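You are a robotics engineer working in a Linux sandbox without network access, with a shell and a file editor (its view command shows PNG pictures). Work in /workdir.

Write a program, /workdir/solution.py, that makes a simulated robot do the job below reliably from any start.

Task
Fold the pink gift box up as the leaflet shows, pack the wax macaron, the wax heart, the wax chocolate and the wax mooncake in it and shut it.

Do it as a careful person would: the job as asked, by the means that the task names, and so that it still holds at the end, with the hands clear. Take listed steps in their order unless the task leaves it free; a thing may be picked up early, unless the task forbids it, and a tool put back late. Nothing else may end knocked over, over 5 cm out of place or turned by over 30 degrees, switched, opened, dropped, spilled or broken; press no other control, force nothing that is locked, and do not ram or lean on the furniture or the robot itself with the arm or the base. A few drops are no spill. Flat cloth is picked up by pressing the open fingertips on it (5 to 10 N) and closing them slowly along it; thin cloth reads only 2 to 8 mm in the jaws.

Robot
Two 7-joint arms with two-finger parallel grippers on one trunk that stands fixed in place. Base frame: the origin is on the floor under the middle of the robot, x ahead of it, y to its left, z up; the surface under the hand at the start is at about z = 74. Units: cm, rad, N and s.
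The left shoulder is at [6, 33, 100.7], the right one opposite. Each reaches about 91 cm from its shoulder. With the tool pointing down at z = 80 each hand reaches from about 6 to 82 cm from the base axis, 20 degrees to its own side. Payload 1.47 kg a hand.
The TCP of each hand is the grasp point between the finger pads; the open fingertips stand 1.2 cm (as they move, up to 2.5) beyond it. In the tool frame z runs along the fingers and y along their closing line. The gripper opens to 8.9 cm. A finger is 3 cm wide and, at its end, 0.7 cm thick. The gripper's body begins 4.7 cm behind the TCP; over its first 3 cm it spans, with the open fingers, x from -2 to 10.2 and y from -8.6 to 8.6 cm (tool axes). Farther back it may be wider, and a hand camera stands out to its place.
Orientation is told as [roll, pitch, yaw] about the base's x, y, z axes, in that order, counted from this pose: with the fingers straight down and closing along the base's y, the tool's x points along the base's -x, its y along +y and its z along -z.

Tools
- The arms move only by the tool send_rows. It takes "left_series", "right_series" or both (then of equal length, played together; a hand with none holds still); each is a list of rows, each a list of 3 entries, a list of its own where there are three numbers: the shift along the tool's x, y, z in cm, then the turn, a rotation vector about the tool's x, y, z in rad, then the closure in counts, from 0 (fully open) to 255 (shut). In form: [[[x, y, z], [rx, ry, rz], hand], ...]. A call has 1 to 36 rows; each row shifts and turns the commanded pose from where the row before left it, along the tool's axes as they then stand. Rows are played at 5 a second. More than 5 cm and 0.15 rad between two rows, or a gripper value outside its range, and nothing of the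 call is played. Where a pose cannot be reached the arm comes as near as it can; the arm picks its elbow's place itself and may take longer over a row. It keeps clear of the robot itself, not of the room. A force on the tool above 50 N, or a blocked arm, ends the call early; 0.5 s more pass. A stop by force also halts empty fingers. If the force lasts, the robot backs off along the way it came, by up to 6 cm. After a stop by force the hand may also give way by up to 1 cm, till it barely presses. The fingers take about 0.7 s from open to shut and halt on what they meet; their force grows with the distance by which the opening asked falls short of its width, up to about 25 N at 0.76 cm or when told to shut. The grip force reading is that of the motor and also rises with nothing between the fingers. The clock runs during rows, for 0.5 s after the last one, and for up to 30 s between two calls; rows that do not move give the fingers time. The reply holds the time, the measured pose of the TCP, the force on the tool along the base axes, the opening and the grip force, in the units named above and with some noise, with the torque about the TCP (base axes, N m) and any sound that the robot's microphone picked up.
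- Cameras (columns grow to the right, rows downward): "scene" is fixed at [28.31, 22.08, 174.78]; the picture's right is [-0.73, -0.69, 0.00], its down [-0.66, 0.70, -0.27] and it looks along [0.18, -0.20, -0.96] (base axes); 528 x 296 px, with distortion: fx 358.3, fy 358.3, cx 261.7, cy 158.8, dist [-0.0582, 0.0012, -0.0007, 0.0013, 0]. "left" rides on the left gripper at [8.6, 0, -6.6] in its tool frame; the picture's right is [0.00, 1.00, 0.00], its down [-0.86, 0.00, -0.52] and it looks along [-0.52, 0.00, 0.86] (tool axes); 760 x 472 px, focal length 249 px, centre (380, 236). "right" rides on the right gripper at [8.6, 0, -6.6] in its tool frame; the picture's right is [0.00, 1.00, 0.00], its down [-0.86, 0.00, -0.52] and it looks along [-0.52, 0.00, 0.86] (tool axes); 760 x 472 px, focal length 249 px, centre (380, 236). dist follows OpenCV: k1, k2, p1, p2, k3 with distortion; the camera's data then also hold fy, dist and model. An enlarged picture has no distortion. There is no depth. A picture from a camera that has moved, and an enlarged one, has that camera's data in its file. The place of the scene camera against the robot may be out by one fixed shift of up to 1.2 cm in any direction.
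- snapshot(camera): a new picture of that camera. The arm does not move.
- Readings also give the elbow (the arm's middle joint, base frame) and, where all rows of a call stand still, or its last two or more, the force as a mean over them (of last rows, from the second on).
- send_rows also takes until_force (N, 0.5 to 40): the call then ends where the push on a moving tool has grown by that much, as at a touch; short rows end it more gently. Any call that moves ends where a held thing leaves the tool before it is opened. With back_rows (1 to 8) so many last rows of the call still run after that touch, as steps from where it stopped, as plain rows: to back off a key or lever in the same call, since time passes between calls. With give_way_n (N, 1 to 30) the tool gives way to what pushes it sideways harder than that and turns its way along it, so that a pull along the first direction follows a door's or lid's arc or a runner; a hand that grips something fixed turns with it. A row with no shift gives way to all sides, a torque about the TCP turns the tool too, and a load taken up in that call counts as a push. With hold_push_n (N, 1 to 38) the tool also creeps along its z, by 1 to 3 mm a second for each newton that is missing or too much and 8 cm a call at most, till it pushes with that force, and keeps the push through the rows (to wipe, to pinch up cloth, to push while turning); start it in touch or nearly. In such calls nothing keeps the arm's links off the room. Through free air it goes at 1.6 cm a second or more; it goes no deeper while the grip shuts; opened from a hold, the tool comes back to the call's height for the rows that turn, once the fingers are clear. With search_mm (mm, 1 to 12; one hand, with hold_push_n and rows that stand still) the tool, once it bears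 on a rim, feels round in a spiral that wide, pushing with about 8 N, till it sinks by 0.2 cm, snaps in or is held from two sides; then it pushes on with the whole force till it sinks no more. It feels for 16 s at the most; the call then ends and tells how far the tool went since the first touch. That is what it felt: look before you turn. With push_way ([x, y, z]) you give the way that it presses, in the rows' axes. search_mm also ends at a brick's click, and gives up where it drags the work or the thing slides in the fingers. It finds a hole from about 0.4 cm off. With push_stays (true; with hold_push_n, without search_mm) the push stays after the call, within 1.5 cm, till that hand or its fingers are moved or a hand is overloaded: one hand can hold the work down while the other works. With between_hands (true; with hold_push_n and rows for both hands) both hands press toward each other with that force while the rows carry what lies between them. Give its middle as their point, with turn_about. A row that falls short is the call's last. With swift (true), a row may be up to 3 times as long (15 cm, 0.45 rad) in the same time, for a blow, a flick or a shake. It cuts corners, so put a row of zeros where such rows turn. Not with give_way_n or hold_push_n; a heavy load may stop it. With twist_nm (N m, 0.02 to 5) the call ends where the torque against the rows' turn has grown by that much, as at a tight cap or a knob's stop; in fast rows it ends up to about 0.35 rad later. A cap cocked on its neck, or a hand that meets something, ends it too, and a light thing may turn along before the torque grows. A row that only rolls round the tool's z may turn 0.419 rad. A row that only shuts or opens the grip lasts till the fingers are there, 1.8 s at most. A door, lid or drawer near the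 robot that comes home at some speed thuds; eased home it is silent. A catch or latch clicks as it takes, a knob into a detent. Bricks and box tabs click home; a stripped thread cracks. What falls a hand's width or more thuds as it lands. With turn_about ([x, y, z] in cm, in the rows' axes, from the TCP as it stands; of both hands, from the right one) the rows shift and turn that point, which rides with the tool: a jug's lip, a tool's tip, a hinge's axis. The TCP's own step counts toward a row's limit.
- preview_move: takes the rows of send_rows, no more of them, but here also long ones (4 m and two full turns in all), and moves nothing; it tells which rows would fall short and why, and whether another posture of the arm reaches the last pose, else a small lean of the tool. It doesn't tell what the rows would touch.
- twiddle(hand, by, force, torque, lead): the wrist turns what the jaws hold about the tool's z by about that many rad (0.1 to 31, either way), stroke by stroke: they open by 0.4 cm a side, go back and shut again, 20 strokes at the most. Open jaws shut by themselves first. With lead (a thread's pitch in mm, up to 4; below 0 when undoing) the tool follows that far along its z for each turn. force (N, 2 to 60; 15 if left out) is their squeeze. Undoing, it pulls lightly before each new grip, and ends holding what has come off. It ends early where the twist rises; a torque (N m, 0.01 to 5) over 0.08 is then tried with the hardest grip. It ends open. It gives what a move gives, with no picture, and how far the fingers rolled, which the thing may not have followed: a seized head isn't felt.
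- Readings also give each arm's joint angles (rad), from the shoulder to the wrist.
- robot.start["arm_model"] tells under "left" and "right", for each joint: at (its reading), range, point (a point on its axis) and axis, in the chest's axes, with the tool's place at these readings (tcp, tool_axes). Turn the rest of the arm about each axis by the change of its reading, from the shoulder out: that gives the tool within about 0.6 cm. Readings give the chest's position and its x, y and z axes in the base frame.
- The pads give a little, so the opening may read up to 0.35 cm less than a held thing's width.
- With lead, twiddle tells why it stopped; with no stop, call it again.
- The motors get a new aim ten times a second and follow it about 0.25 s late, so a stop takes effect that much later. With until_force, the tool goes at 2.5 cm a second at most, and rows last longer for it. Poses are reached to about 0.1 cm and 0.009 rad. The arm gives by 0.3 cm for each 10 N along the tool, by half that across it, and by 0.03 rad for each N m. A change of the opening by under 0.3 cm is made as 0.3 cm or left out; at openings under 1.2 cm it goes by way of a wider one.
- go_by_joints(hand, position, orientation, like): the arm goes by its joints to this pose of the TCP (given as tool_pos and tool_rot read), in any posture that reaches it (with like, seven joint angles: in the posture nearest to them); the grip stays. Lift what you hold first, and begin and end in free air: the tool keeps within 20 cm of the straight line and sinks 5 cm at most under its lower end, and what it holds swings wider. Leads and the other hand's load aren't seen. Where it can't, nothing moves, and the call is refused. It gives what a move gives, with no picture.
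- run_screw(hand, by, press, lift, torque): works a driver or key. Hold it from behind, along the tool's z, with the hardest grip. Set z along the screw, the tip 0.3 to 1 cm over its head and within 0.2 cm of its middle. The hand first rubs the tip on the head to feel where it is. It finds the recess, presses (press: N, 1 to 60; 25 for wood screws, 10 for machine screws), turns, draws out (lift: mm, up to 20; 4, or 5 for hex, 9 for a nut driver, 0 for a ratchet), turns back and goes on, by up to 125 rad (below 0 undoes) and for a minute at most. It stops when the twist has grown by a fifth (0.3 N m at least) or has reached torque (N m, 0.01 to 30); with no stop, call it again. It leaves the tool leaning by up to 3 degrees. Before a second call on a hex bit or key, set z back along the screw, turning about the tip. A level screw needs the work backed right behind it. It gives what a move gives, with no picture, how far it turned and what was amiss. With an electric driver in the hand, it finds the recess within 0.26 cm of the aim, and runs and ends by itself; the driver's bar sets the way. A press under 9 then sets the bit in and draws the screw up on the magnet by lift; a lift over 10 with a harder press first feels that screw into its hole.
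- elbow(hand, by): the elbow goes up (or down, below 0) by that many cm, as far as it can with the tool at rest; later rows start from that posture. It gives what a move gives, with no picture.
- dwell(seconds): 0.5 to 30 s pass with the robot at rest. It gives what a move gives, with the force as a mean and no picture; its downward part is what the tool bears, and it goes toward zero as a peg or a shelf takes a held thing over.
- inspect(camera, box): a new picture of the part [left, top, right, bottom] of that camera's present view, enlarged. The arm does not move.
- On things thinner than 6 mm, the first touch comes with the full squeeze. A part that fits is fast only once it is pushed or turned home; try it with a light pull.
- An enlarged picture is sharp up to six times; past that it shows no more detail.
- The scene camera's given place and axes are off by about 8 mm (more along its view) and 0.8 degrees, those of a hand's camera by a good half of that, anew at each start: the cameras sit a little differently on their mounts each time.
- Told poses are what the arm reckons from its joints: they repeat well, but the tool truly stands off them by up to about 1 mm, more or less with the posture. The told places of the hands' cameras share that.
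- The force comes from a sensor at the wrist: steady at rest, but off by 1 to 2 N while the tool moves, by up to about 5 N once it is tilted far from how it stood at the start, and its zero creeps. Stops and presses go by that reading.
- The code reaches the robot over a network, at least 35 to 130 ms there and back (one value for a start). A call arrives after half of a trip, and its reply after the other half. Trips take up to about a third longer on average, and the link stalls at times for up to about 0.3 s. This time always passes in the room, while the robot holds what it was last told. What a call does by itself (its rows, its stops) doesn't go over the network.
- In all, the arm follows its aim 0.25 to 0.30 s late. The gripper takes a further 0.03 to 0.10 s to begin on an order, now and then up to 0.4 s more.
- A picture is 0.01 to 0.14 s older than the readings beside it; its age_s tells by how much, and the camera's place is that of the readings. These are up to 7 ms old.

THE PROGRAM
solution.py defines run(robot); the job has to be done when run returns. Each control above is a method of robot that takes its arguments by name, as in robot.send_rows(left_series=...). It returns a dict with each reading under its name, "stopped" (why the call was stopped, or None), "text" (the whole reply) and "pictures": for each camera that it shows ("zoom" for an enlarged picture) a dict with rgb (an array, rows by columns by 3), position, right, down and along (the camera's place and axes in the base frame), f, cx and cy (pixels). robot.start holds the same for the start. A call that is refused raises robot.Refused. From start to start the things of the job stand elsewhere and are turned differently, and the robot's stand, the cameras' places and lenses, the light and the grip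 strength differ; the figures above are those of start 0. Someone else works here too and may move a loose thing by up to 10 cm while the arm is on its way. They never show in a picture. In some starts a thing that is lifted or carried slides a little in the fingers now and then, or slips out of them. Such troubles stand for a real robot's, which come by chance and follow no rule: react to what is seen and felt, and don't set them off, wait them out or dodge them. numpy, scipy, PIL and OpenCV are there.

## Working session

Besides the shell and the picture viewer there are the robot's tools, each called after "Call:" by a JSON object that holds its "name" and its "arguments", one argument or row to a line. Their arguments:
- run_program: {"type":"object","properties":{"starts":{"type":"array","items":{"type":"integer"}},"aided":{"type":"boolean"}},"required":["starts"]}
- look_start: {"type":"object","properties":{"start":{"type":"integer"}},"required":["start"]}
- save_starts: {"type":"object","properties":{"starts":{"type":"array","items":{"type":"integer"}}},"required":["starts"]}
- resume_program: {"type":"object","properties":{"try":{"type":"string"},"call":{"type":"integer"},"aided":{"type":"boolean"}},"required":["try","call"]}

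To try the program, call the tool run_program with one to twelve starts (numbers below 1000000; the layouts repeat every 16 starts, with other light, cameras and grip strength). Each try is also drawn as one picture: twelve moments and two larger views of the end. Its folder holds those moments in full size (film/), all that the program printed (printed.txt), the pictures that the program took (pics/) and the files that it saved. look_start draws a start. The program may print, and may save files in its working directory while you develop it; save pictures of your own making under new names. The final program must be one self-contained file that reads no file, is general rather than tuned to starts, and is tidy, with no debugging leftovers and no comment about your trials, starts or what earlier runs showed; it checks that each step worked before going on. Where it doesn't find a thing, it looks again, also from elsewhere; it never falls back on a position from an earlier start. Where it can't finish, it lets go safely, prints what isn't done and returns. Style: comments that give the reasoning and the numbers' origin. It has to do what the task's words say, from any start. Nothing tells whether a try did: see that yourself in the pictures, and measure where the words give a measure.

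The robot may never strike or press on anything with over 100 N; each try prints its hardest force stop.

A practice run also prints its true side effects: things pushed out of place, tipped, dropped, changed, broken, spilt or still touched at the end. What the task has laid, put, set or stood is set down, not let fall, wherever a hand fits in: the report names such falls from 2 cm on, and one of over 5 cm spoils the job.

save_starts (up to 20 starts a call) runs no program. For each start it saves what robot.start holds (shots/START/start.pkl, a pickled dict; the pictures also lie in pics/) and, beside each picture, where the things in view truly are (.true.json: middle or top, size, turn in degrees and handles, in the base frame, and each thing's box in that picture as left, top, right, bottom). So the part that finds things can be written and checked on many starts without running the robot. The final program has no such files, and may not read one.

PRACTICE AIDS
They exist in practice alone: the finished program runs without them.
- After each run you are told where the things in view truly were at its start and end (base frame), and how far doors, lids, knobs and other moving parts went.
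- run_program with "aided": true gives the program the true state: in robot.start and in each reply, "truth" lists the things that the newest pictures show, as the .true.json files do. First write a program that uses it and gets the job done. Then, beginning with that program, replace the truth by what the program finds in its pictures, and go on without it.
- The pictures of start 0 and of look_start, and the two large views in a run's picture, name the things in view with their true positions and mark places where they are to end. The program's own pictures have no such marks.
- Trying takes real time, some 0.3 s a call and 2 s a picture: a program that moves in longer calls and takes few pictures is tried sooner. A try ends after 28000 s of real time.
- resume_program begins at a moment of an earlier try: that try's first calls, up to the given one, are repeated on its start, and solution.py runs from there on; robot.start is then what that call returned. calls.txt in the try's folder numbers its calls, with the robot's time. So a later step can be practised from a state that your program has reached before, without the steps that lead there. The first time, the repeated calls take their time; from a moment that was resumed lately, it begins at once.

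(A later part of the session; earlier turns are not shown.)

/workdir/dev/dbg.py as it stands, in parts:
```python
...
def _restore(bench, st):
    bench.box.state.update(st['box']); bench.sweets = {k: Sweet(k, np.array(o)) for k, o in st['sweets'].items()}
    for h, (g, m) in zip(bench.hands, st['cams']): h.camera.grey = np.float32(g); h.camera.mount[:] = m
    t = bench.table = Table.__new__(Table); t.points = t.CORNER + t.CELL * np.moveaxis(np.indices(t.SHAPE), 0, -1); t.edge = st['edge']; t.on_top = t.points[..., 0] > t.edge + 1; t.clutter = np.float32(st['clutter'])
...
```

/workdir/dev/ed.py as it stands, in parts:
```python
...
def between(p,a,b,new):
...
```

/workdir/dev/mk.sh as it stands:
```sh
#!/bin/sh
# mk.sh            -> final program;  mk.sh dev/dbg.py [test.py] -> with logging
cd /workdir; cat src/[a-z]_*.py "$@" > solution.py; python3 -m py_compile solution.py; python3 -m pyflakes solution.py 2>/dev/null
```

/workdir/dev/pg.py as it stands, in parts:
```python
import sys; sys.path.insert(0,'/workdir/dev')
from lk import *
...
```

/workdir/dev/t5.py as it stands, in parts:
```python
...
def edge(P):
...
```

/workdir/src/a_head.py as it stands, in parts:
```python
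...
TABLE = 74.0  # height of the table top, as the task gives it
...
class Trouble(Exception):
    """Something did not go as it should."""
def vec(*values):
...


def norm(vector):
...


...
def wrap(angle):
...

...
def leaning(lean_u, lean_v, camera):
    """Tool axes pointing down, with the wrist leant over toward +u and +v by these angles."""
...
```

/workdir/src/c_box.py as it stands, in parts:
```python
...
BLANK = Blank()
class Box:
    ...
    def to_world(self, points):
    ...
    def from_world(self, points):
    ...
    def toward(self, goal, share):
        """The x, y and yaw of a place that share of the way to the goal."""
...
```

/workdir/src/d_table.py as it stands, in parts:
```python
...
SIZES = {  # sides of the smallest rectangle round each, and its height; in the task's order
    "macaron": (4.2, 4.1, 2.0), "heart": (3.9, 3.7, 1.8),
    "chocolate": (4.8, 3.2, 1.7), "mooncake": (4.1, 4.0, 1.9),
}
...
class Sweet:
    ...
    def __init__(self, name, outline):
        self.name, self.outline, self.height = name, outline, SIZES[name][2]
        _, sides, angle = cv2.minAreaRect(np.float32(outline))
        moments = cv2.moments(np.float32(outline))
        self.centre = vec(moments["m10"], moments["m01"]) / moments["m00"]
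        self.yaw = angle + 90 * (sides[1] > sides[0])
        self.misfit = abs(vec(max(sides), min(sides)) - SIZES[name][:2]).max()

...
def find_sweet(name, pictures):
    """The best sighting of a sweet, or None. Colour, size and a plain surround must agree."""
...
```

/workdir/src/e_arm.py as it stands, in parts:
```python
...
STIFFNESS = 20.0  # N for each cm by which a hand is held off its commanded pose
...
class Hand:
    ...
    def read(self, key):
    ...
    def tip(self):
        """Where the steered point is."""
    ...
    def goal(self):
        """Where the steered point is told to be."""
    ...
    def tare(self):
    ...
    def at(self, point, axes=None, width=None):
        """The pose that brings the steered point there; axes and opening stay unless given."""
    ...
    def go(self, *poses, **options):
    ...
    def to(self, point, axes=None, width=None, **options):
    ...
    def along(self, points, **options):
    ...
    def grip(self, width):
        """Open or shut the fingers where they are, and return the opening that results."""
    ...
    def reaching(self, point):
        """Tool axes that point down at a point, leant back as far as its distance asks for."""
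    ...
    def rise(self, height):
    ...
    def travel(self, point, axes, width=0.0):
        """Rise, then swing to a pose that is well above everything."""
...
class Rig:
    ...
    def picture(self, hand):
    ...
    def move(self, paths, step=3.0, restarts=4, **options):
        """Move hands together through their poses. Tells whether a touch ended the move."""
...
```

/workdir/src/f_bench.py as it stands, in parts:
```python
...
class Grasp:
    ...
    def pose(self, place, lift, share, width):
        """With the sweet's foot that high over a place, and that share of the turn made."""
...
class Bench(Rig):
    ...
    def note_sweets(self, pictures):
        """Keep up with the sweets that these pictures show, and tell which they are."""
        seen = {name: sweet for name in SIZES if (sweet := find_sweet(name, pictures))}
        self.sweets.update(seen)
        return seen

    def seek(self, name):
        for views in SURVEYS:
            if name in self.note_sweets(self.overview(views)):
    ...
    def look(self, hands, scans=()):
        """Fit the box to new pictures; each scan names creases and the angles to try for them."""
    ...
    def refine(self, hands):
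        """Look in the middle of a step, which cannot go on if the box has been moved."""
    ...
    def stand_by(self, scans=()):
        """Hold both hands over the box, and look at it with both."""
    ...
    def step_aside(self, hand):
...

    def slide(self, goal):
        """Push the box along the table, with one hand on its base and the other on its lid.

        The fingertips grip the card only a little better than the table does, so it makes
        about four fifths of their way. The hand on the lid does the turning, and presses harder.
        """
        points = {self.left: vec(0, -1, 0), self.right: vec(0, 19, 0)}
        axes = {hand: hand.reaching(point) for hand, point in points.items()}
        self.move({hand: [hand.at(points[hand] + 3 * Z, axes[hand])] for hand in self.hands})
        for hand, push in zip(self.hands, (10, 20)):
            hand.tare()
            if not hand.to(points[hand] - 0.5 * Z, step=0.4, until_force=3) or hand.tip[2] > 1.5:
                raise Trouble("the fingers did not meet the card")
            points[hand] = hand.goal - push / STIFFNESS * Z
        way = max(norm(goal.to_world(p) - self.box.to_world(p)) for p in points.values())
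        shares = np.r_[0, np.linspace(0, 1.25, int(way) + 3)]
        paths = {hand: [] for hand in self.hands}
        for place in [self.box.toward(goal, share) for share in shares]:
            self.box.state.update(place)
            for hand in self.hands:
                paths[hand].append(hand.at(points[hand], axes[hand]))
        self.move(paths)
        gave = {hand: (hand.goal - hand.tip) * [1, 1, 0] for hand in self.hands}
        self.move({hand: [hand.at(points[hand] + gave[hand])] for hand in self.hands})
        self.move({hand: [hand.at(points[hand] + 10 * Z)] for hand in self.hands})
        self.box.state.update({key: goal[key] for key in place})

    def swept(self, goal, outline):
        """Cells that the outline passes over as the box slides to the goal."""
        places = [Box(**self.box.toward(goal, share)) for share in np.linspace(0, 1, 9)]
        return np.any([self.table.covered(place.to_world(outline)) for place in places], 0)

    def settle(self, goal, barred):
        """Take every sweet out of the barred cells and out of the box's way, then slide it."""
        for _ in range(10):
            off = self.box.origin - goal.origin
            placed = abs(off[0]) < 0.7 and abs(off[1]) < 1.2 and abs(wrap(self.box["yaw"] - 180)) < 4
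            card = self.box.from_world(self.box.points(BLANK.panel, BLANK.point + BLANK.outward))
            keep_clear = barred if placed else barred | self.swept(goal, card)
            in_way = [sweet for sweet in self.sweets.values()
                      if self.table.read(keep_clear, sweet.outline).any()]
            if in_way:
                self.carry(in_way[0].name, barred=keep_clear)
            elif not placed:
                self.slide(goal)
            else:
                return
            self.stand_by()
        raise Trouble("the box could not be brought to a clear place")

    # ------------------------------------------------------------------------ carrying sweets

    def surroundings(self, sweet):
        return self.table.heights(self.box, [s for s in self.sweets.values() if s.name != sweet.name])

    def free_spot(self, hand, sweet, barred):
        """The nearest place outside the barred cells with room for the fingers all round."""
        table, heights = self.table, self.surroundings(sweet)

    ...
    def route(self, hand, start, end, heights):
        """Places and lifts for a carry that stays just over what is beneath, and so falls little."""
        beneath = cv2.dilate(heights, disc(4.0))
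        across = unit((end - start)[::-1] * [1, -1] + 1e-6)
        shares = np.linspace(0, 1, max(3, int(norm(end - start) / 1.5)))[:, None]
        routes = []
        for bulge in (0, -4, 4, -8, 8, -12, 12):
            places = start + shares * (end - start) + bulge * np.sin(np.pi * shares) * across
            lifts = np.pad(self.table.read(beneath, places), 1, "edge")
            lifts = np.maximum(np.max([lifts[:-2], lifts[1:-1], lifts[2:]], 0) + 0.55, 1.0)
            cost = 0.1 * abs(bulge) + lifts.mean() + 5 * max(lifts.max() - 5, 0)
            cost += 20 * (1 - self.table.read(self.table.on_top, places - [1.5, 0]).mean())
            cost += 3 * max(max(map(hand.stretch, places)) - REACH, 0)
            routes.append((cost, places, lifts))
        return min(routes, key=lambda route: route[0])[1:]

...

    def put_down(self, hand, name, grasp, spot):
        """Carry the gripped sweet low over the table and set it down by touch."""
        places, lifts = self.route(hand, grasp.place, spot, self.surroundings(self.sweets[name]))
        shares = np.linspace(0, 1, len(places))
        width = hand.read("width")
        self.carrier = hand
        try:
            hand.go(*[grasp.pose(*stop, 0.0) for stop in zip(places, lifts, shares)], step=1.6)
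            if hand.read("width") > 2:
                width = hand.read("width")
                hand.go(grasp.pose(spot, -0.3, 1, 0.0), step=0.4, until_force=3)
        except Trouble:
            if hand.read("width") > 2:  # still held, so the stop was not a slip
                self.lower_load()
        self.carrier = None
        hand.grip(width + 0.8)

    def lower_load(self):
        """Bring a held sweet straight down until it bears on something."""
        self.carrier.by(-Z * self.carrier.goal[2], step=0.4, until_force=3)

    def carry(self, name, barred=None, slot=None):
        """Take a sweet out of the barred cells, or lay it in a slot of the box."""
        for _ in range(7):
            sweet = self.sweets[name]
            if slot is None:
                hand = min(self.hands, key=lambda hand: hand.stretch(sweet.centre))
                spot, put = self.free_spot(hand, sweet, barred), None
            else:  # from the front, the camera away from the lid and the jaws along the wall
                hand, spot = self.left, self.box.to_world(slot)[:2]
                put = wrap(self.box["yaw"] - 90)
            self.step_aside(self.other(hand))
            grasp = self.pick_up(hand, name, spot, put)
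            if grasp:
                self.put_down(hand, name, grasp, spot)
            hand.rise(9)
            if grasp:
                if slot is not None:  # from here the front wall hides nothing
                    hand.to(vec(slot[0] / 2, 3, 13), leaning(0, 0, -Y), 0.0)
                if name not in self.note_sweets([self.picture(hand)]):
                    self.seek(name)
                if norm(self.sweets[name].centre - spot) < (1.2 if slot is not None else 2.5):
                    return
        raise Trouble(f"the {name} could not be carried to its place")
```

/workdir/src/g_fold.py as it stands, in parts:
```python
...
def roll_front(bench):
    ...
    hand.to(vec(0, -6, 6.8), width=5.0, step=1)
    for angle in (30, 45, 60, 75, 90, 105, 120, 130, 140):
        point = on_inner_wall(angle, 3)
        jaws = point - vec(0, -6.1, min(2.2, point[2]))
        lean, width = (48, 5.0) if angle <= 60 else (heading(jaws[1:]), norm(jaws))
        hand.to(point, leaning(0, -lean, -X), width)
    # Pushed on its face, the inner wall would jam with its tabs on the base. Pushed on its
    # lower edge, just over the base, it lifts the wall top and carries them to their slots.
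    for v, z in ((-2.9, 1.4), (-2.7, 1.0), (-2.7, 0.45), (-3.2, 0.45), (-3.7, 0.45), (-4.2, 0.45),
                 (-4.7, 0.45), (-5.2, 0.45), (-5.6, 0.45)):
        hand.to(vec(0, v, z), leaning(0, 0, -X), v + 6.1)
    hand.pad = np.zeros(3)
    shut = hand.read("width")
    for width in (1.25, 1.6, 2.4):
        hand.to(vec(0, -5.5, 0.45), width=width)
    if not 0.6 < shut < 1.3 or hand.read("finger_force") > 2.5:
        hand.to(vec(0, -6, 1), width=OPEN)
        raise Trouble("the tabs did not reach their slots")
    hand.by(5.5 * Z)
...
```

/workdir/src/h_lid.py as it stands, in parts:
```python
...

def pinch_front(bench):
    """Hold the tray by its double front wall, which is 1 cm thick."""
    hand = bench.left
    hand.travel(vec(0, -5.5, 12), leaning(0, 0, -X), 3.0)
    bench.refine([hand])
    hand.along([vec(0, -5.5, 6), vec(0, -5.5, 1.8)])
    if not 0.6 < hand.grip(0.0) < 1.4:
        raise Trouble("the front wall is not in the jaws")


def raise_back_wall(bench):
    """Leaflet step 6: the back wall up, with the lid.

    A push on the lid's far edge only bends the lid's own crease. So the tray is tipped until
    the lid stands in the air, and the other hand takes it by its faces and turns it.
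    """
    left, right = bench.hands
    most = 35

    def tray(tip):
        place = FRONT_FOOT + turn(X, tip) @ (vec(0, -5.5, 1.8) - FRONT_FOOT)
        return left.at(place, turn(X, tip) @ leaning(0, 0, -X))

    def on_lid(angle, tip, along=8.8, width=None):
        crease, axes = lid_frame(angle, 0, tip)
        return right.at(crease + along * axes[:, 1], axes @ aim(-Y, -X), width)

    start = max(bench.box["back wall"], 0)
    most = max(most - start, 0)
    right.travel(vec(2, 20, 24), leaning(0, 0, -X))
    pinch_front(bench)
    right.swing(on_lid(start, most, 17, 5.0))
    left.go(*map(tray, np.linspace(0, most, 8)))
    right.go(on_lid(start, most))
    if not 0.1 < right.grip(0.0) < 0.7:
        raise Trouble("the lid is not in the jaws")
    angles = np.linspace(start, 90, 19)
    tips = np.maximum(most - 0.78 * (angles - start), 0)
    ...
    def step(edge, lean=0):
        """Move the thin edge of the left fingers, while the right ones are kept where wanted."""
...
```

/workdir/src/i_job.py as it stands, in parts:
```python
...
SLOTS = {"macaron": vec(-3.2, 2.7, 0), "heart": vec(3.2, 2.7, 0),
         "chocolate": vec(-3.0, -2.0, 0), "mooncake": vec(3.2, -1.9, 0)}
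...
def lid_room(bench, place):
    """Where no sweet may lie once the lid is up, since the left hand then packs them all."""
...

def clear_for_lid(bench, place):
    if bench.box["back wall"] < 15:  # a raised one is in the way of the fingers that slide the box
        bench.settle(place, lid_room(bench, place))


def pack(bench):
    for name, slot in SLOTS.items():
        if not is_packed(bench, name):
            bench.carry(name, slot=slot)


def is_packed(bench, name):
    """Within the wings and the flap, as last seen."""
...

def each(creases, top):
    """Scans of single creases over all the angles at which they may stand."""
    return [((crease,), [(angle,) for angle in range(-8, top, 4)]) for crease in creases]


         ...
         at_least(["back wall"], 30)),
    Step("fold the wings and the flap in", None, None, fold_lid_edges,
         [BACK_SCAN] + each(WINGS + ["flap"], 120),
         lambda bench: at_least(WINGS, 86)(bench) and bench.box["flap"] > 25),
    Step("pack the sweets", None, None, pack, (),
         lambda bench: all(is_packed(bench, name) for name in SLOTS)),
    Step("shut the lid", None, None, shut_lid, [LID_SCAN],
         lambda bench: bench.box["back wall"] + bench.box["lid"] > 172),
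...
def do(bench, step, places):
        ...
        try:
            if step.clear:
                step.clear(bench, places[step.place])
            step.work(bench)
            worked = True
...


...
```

```bash
cd /workdir && python3 - <<'E'
import sys; sys.path.insert(0,'/workdir/dev'); from ed import *
sub(G,'''    for v, z in ((-2.9, 1.4), (-2.7, 1.0), (-2.7, 0.45), (-3.2, 0.45), (-3.7, 0.45), (-4.2, 0.45),
                 (-4.7, 0.45), (-5.2, 0.45), (-5.6, 0.45)):
''','''    for v, z in [(-2.85, 1.4), (-2.85, 1.0)] + [(v, 0.45) for v in np.linspace(-2.85, -5.6, 7)]:
''')
between(F,'    def slide(self, goal):','    def swept(','''    def slide(self, goal):
        """Push the box along the table with both hands, far apart so that they can turn it.

        The fingertips grip the card only a little better than the table does, so it makes
        about three quarters of their way. With more than 7 N on them it would judder.
        """
        points = {self.left: vec(0, -12 if self.box["front wall"] < 10 else 1, 0),
                  self.right: vec(0, 19, 0)}
        axes = {hand: hand.reaching(point) for hand, point in points.items()}
        self.move({hand: [hand.at(points[hand] + 12 * Z, axes[hand]),
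                          hand.at(points[hand] + 3 * Z, axes[hand])] for hand in self.hands})
        for hand in self.hands:
            hand.tare()
            if not hand.to(points[hand] - 0.5 * Z, step=0.4, until_force=3) or hand.tip[2] > 1.5:
                raise Trouble("the fingers did not meet the card")
            points[hand] = hand.goal - 7 / STIFFNESS * Z
        way = max(norm(goal.to_world(p) - self.box.to_world(p)) for p in points.values())
        shares = np.r_[0, np.linspace(0, 1.3 + 0.2 / way, int(1.5 * way) + 3)]
        self.move(self.riding(goal, shares, points, axes))
        gave = {hand: (hand.goal - hand.tip) * [1, 1, 0] for hand in self.hands}
        self.move({hand: [hand.at(points[hand] + gave[hand])] for hand in self.hands})
        self.move({hand: [hand.at(points[hand] + 10 * Z)] for hand in self.hands})
        self.box.state.update(self.box.toward(goal, 1))

    def riding(self, goal, shares, points, axes):
        """Paths on which hands keep to their points of the box while it goes toward the goal."""
        paths = {hand: [] for hand in points}
        for place in [self.box.toward(goal, share) for share in shares]:
            self.box.state.update(place)
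            for hand, path in paths.items():
                path.append(hand.at(points[hand], axes[hand]))
        return paths

    def pinch_front(self, height):
        """Hold the tray by its double front wall, which is 1 cm thick, down to that height."""
        self.left.travel(vec(0, -5.5, 12), leaning(0, 0, -X), 3.0)
        self.refine([self.left])
        self.left.along([vec(0, -5.5, 6), vec(0, -5.5, height)])
        if not 0.6 < self.left.grip(0.0) < 1.4:
            raise Trouble("the front wall is not in the jaws")

    def pull(self, goal):
        """Move the finished tray by its front wall, gripped above the tops of any sweets in it."""
        hand = self.left
        self.step_aside(self.right)
        self.pinch_front(2.7)
        self.move(self.riding(goal, np.linspace(0, 1, 9), {hand: hand.goal},
                              {hand: leaning(0, 0, -X)}), step=1.0)
        hand.grip(3.0)

''')
between(F,'    def settle(self, goal, barred):','    # ------------------------------------------------------------------------ carrying','''    def settle(self, goal, barred):
        """Take every loose sweet out of the barred cells and the box's way, then move the box."""
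        tray = self.box["front wall"] > 82
        # Only the lifting of the near side needs an exact distance from the table's edge.
        slack = vec(0.7, 1.2, 4) * (1 if self.box["near side"] < 35 else 1.8)
        for _ in range(12):
            off = vec(*(self.box.origin - goal.origin)[:2], wrap(self.box["yaw"] - goal["yaw"]))
            placed = all(abs(off) < slack)
            card = self.box.from_world(self.box.points(BLANK.panel, BLANK.point + BLANK.outward))
            keep_clear = barred if placed else barred | self.swept(goal, card)
            in_way = [sweet for sweet in self.sweets.values() if not (tray and sweet.packed)
                      and self.table.read(keep_clear, sweet.outline).any()]
            if in_way:
                self.carry(in_way[0].name, barred=keep_clear)
            elif placed:
                return
            else:
                (self.pull if tray else self.slide)(goal)
            self.stand_by()
        raise Trouble("the box could not be brought to a clear place")

''')
sub(F,'''        seen = {name: sweet for name in SIZES if (sweet := find_sweet(name, pictures))}
        self.sweets.update(seen)
''','''        seen = {name: sweet for name in SIZES if (sweet := find_sweet(name, pictures))}
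        for sweet in seen.values():
            u, v, _ = self.box.from_world(vec(*sweet.centre, TABLE))
            sweet.packed = abs(u) < 4.6 and -2.9 < v < 4.0  # within the wings and the flap
        self.sweets.update(seen)
''')
sub(D,'''        self.name, self.outline, self.height = name, outline, SIZES[name][2]
''','''        self.name, self.outline, self.height = name, outline, SIZES[name][2]
        self.packed = False
''')
sub(F,'''        """Places and lifts for a carry that stays just over what is beneath, and so falls little."""''','''        """Places and lifts for a low carry, with 1.2 cm to spare for a sweet that sags."""''')
sub(F,'''lifts = np.maximum(np.max([lifts[:-2], lifts[1:-1], lifts[2:]], 0) + 0.55, 1.0)
            cost = 0.1 * abs(bulge) + lifts.mean() + 5 * max(lifts.max() - 5, 0)''','''lifts = np.max([lifts[:-2], lifts[1:-1], lifts[2:]], 0) + 1.2
            cost = 0.1 * abs(bulge) + lifts.mean() + 5 * max(lifts.max() - 5.7, 0)''')
between(F,'    def put_down(self, hand, name, grasp, spot):','    def lower_load(','''    def bring(self, hand, name, grasp, spot, slot=None):
        """Carry the gripped sweet and lower it by touch. Tells whether its place was free."""
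        places, lifts = self.route(hand, grasp.place, spot, self.surroundings(self.sweets[name]))
        shares = np.linspace(0, 1, len(places))
        hand.go(*[grasp.pose(*stop, 0.0) for stop in zip(places, lifts, shares)], step=1.6)
        if slot is not None:
            self.look([hand])
            if norm(self.box.to_world(slot)[:2] - spot) > 0.9:
                return False
        if hand.read("width") < 2:
            raise Trouble(f"the {name} has slipped out")
        hand.go(grasp.pose(spot, -0.3, 1, 0.0), step=0.4, until_force=3)
        return hand.tip[2] < grasp.low + 1.6

    def put_down(self, hand, name, grasp, spot, slot):
        """Set the gripped sweet down; where it came from, if its place is taken or has moved."""
        self.carrier, width, free = hand, hand.read("width"), True
        try:
            free = self.bring(hand, name, grasp, spot, slot)
            if not free:
                grasp.pick, grasp.put, grasp.place, spot = grasp.put, grasp.pick, spot, grasp.place
                self.bring(hand, name, grasp, spot)
        except Trouble:
            if hand.read("width") > 2:  # still held, so the stop was not a slip
                self.lower_load()
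        self.carrier = None
        hand.grip(width + 0.8)
        if not free:
            raise Trouble(f"the {name}'s place is not as it was")

''')
between(F,'''            if grasp:
                self.put_down(hand, name, grasp, spot)''','''        raise Trouble(f"the {name} could not be carried''','''            if not grasp:
                hand.rise(9)
                continue
            self.put_down(hand, name, grasp, spot, slot)
            hand.rise(9)
            if slot is None:
                pictures, within = [self.picture(hand)], 2.5
            else:
                hand.to(vec(slot[0] / 2, 3, 13), leaning(0, 0, -Y), 0.0)  # no wall hides it here
                pictures, within = self.refine([hand]), 1.2
                spot = self.box.to_world(slot)[:2]
            if name not in self.note_sweets(pictures):
                self.seek(name)
            if norm(self.sweets[name].centre - spot) < within:
                return
''')
between(H,'def pinch_front(bench):','def raise_back_wall','')
sub(H,'    pinch_front(bench)\n','    bench.pinch_front(1.8)\n',0)
sub(H,'''    left, right = bench.hands
    most = 35

    def tray''','''    left, right = bench.hands
    start = max(bench.box["back wall"], 0)
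    most = max(35 - start, 0)

    def tray''')
sub(H,'''    start = max(bench.box["back wall"], 0)
    most = max(most - start, 0)
''','')
between(I,'def clear_for_lid(','def each(','''def clear_for_lid(bench, place):
    if bench.box["lid"] < 30:  # once it is coming down, it covers the wall to pull the tray by
        bench.settle(place, lid_room(bench, place))


def pack(bench):
    for name, slot in SLOTS.items():
        if not bench.sweets[name].packed:
            bench.carry(name, slot=slot)


''')
sub(I,'"fold the wings and the flap in", None, None,','"fold the wings and the flap in", clear_for_lid, 2,')
sub(I,'''"pack the sweets", None, None, pack, (),
         lambda bench: all(is_packed(bench, name) for name in SLOTS)),''','''"pack the sweets", clear_for_lid, 2, pack, (),
         lambda bench: all(sweet.packed for sweet in bench.sweets.values())),''')
sub(I,'"shut the lid", None, None,','"shut the lid", clear_for_lid, 2,')
sub(I,'''            if step.clear:
                step.clear(bench, places[step.place])
''','''            step.clear(bench, places[step.place])
''')
s=open('dev/dbg.py').read()
s=s.replace("    for h, (g, m) in zip(bench.hands, st['cams'])","    for sw in bench.sweets.values():\n        u, v, _ = bench.box.from_world(vec(*sw.centre, TABLE)); sw.packed = abs(u) < 4.6 and -2.9 < v < 4.0\n    for h, (g, m) in zip(bench.hands, st['cams'])")
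open('dev/dbg.py','w').write(s)
E
sh dev/mk.sh dev/dbg.py; grep -n 'is_packed' src/*
```

```text
(no output)
```

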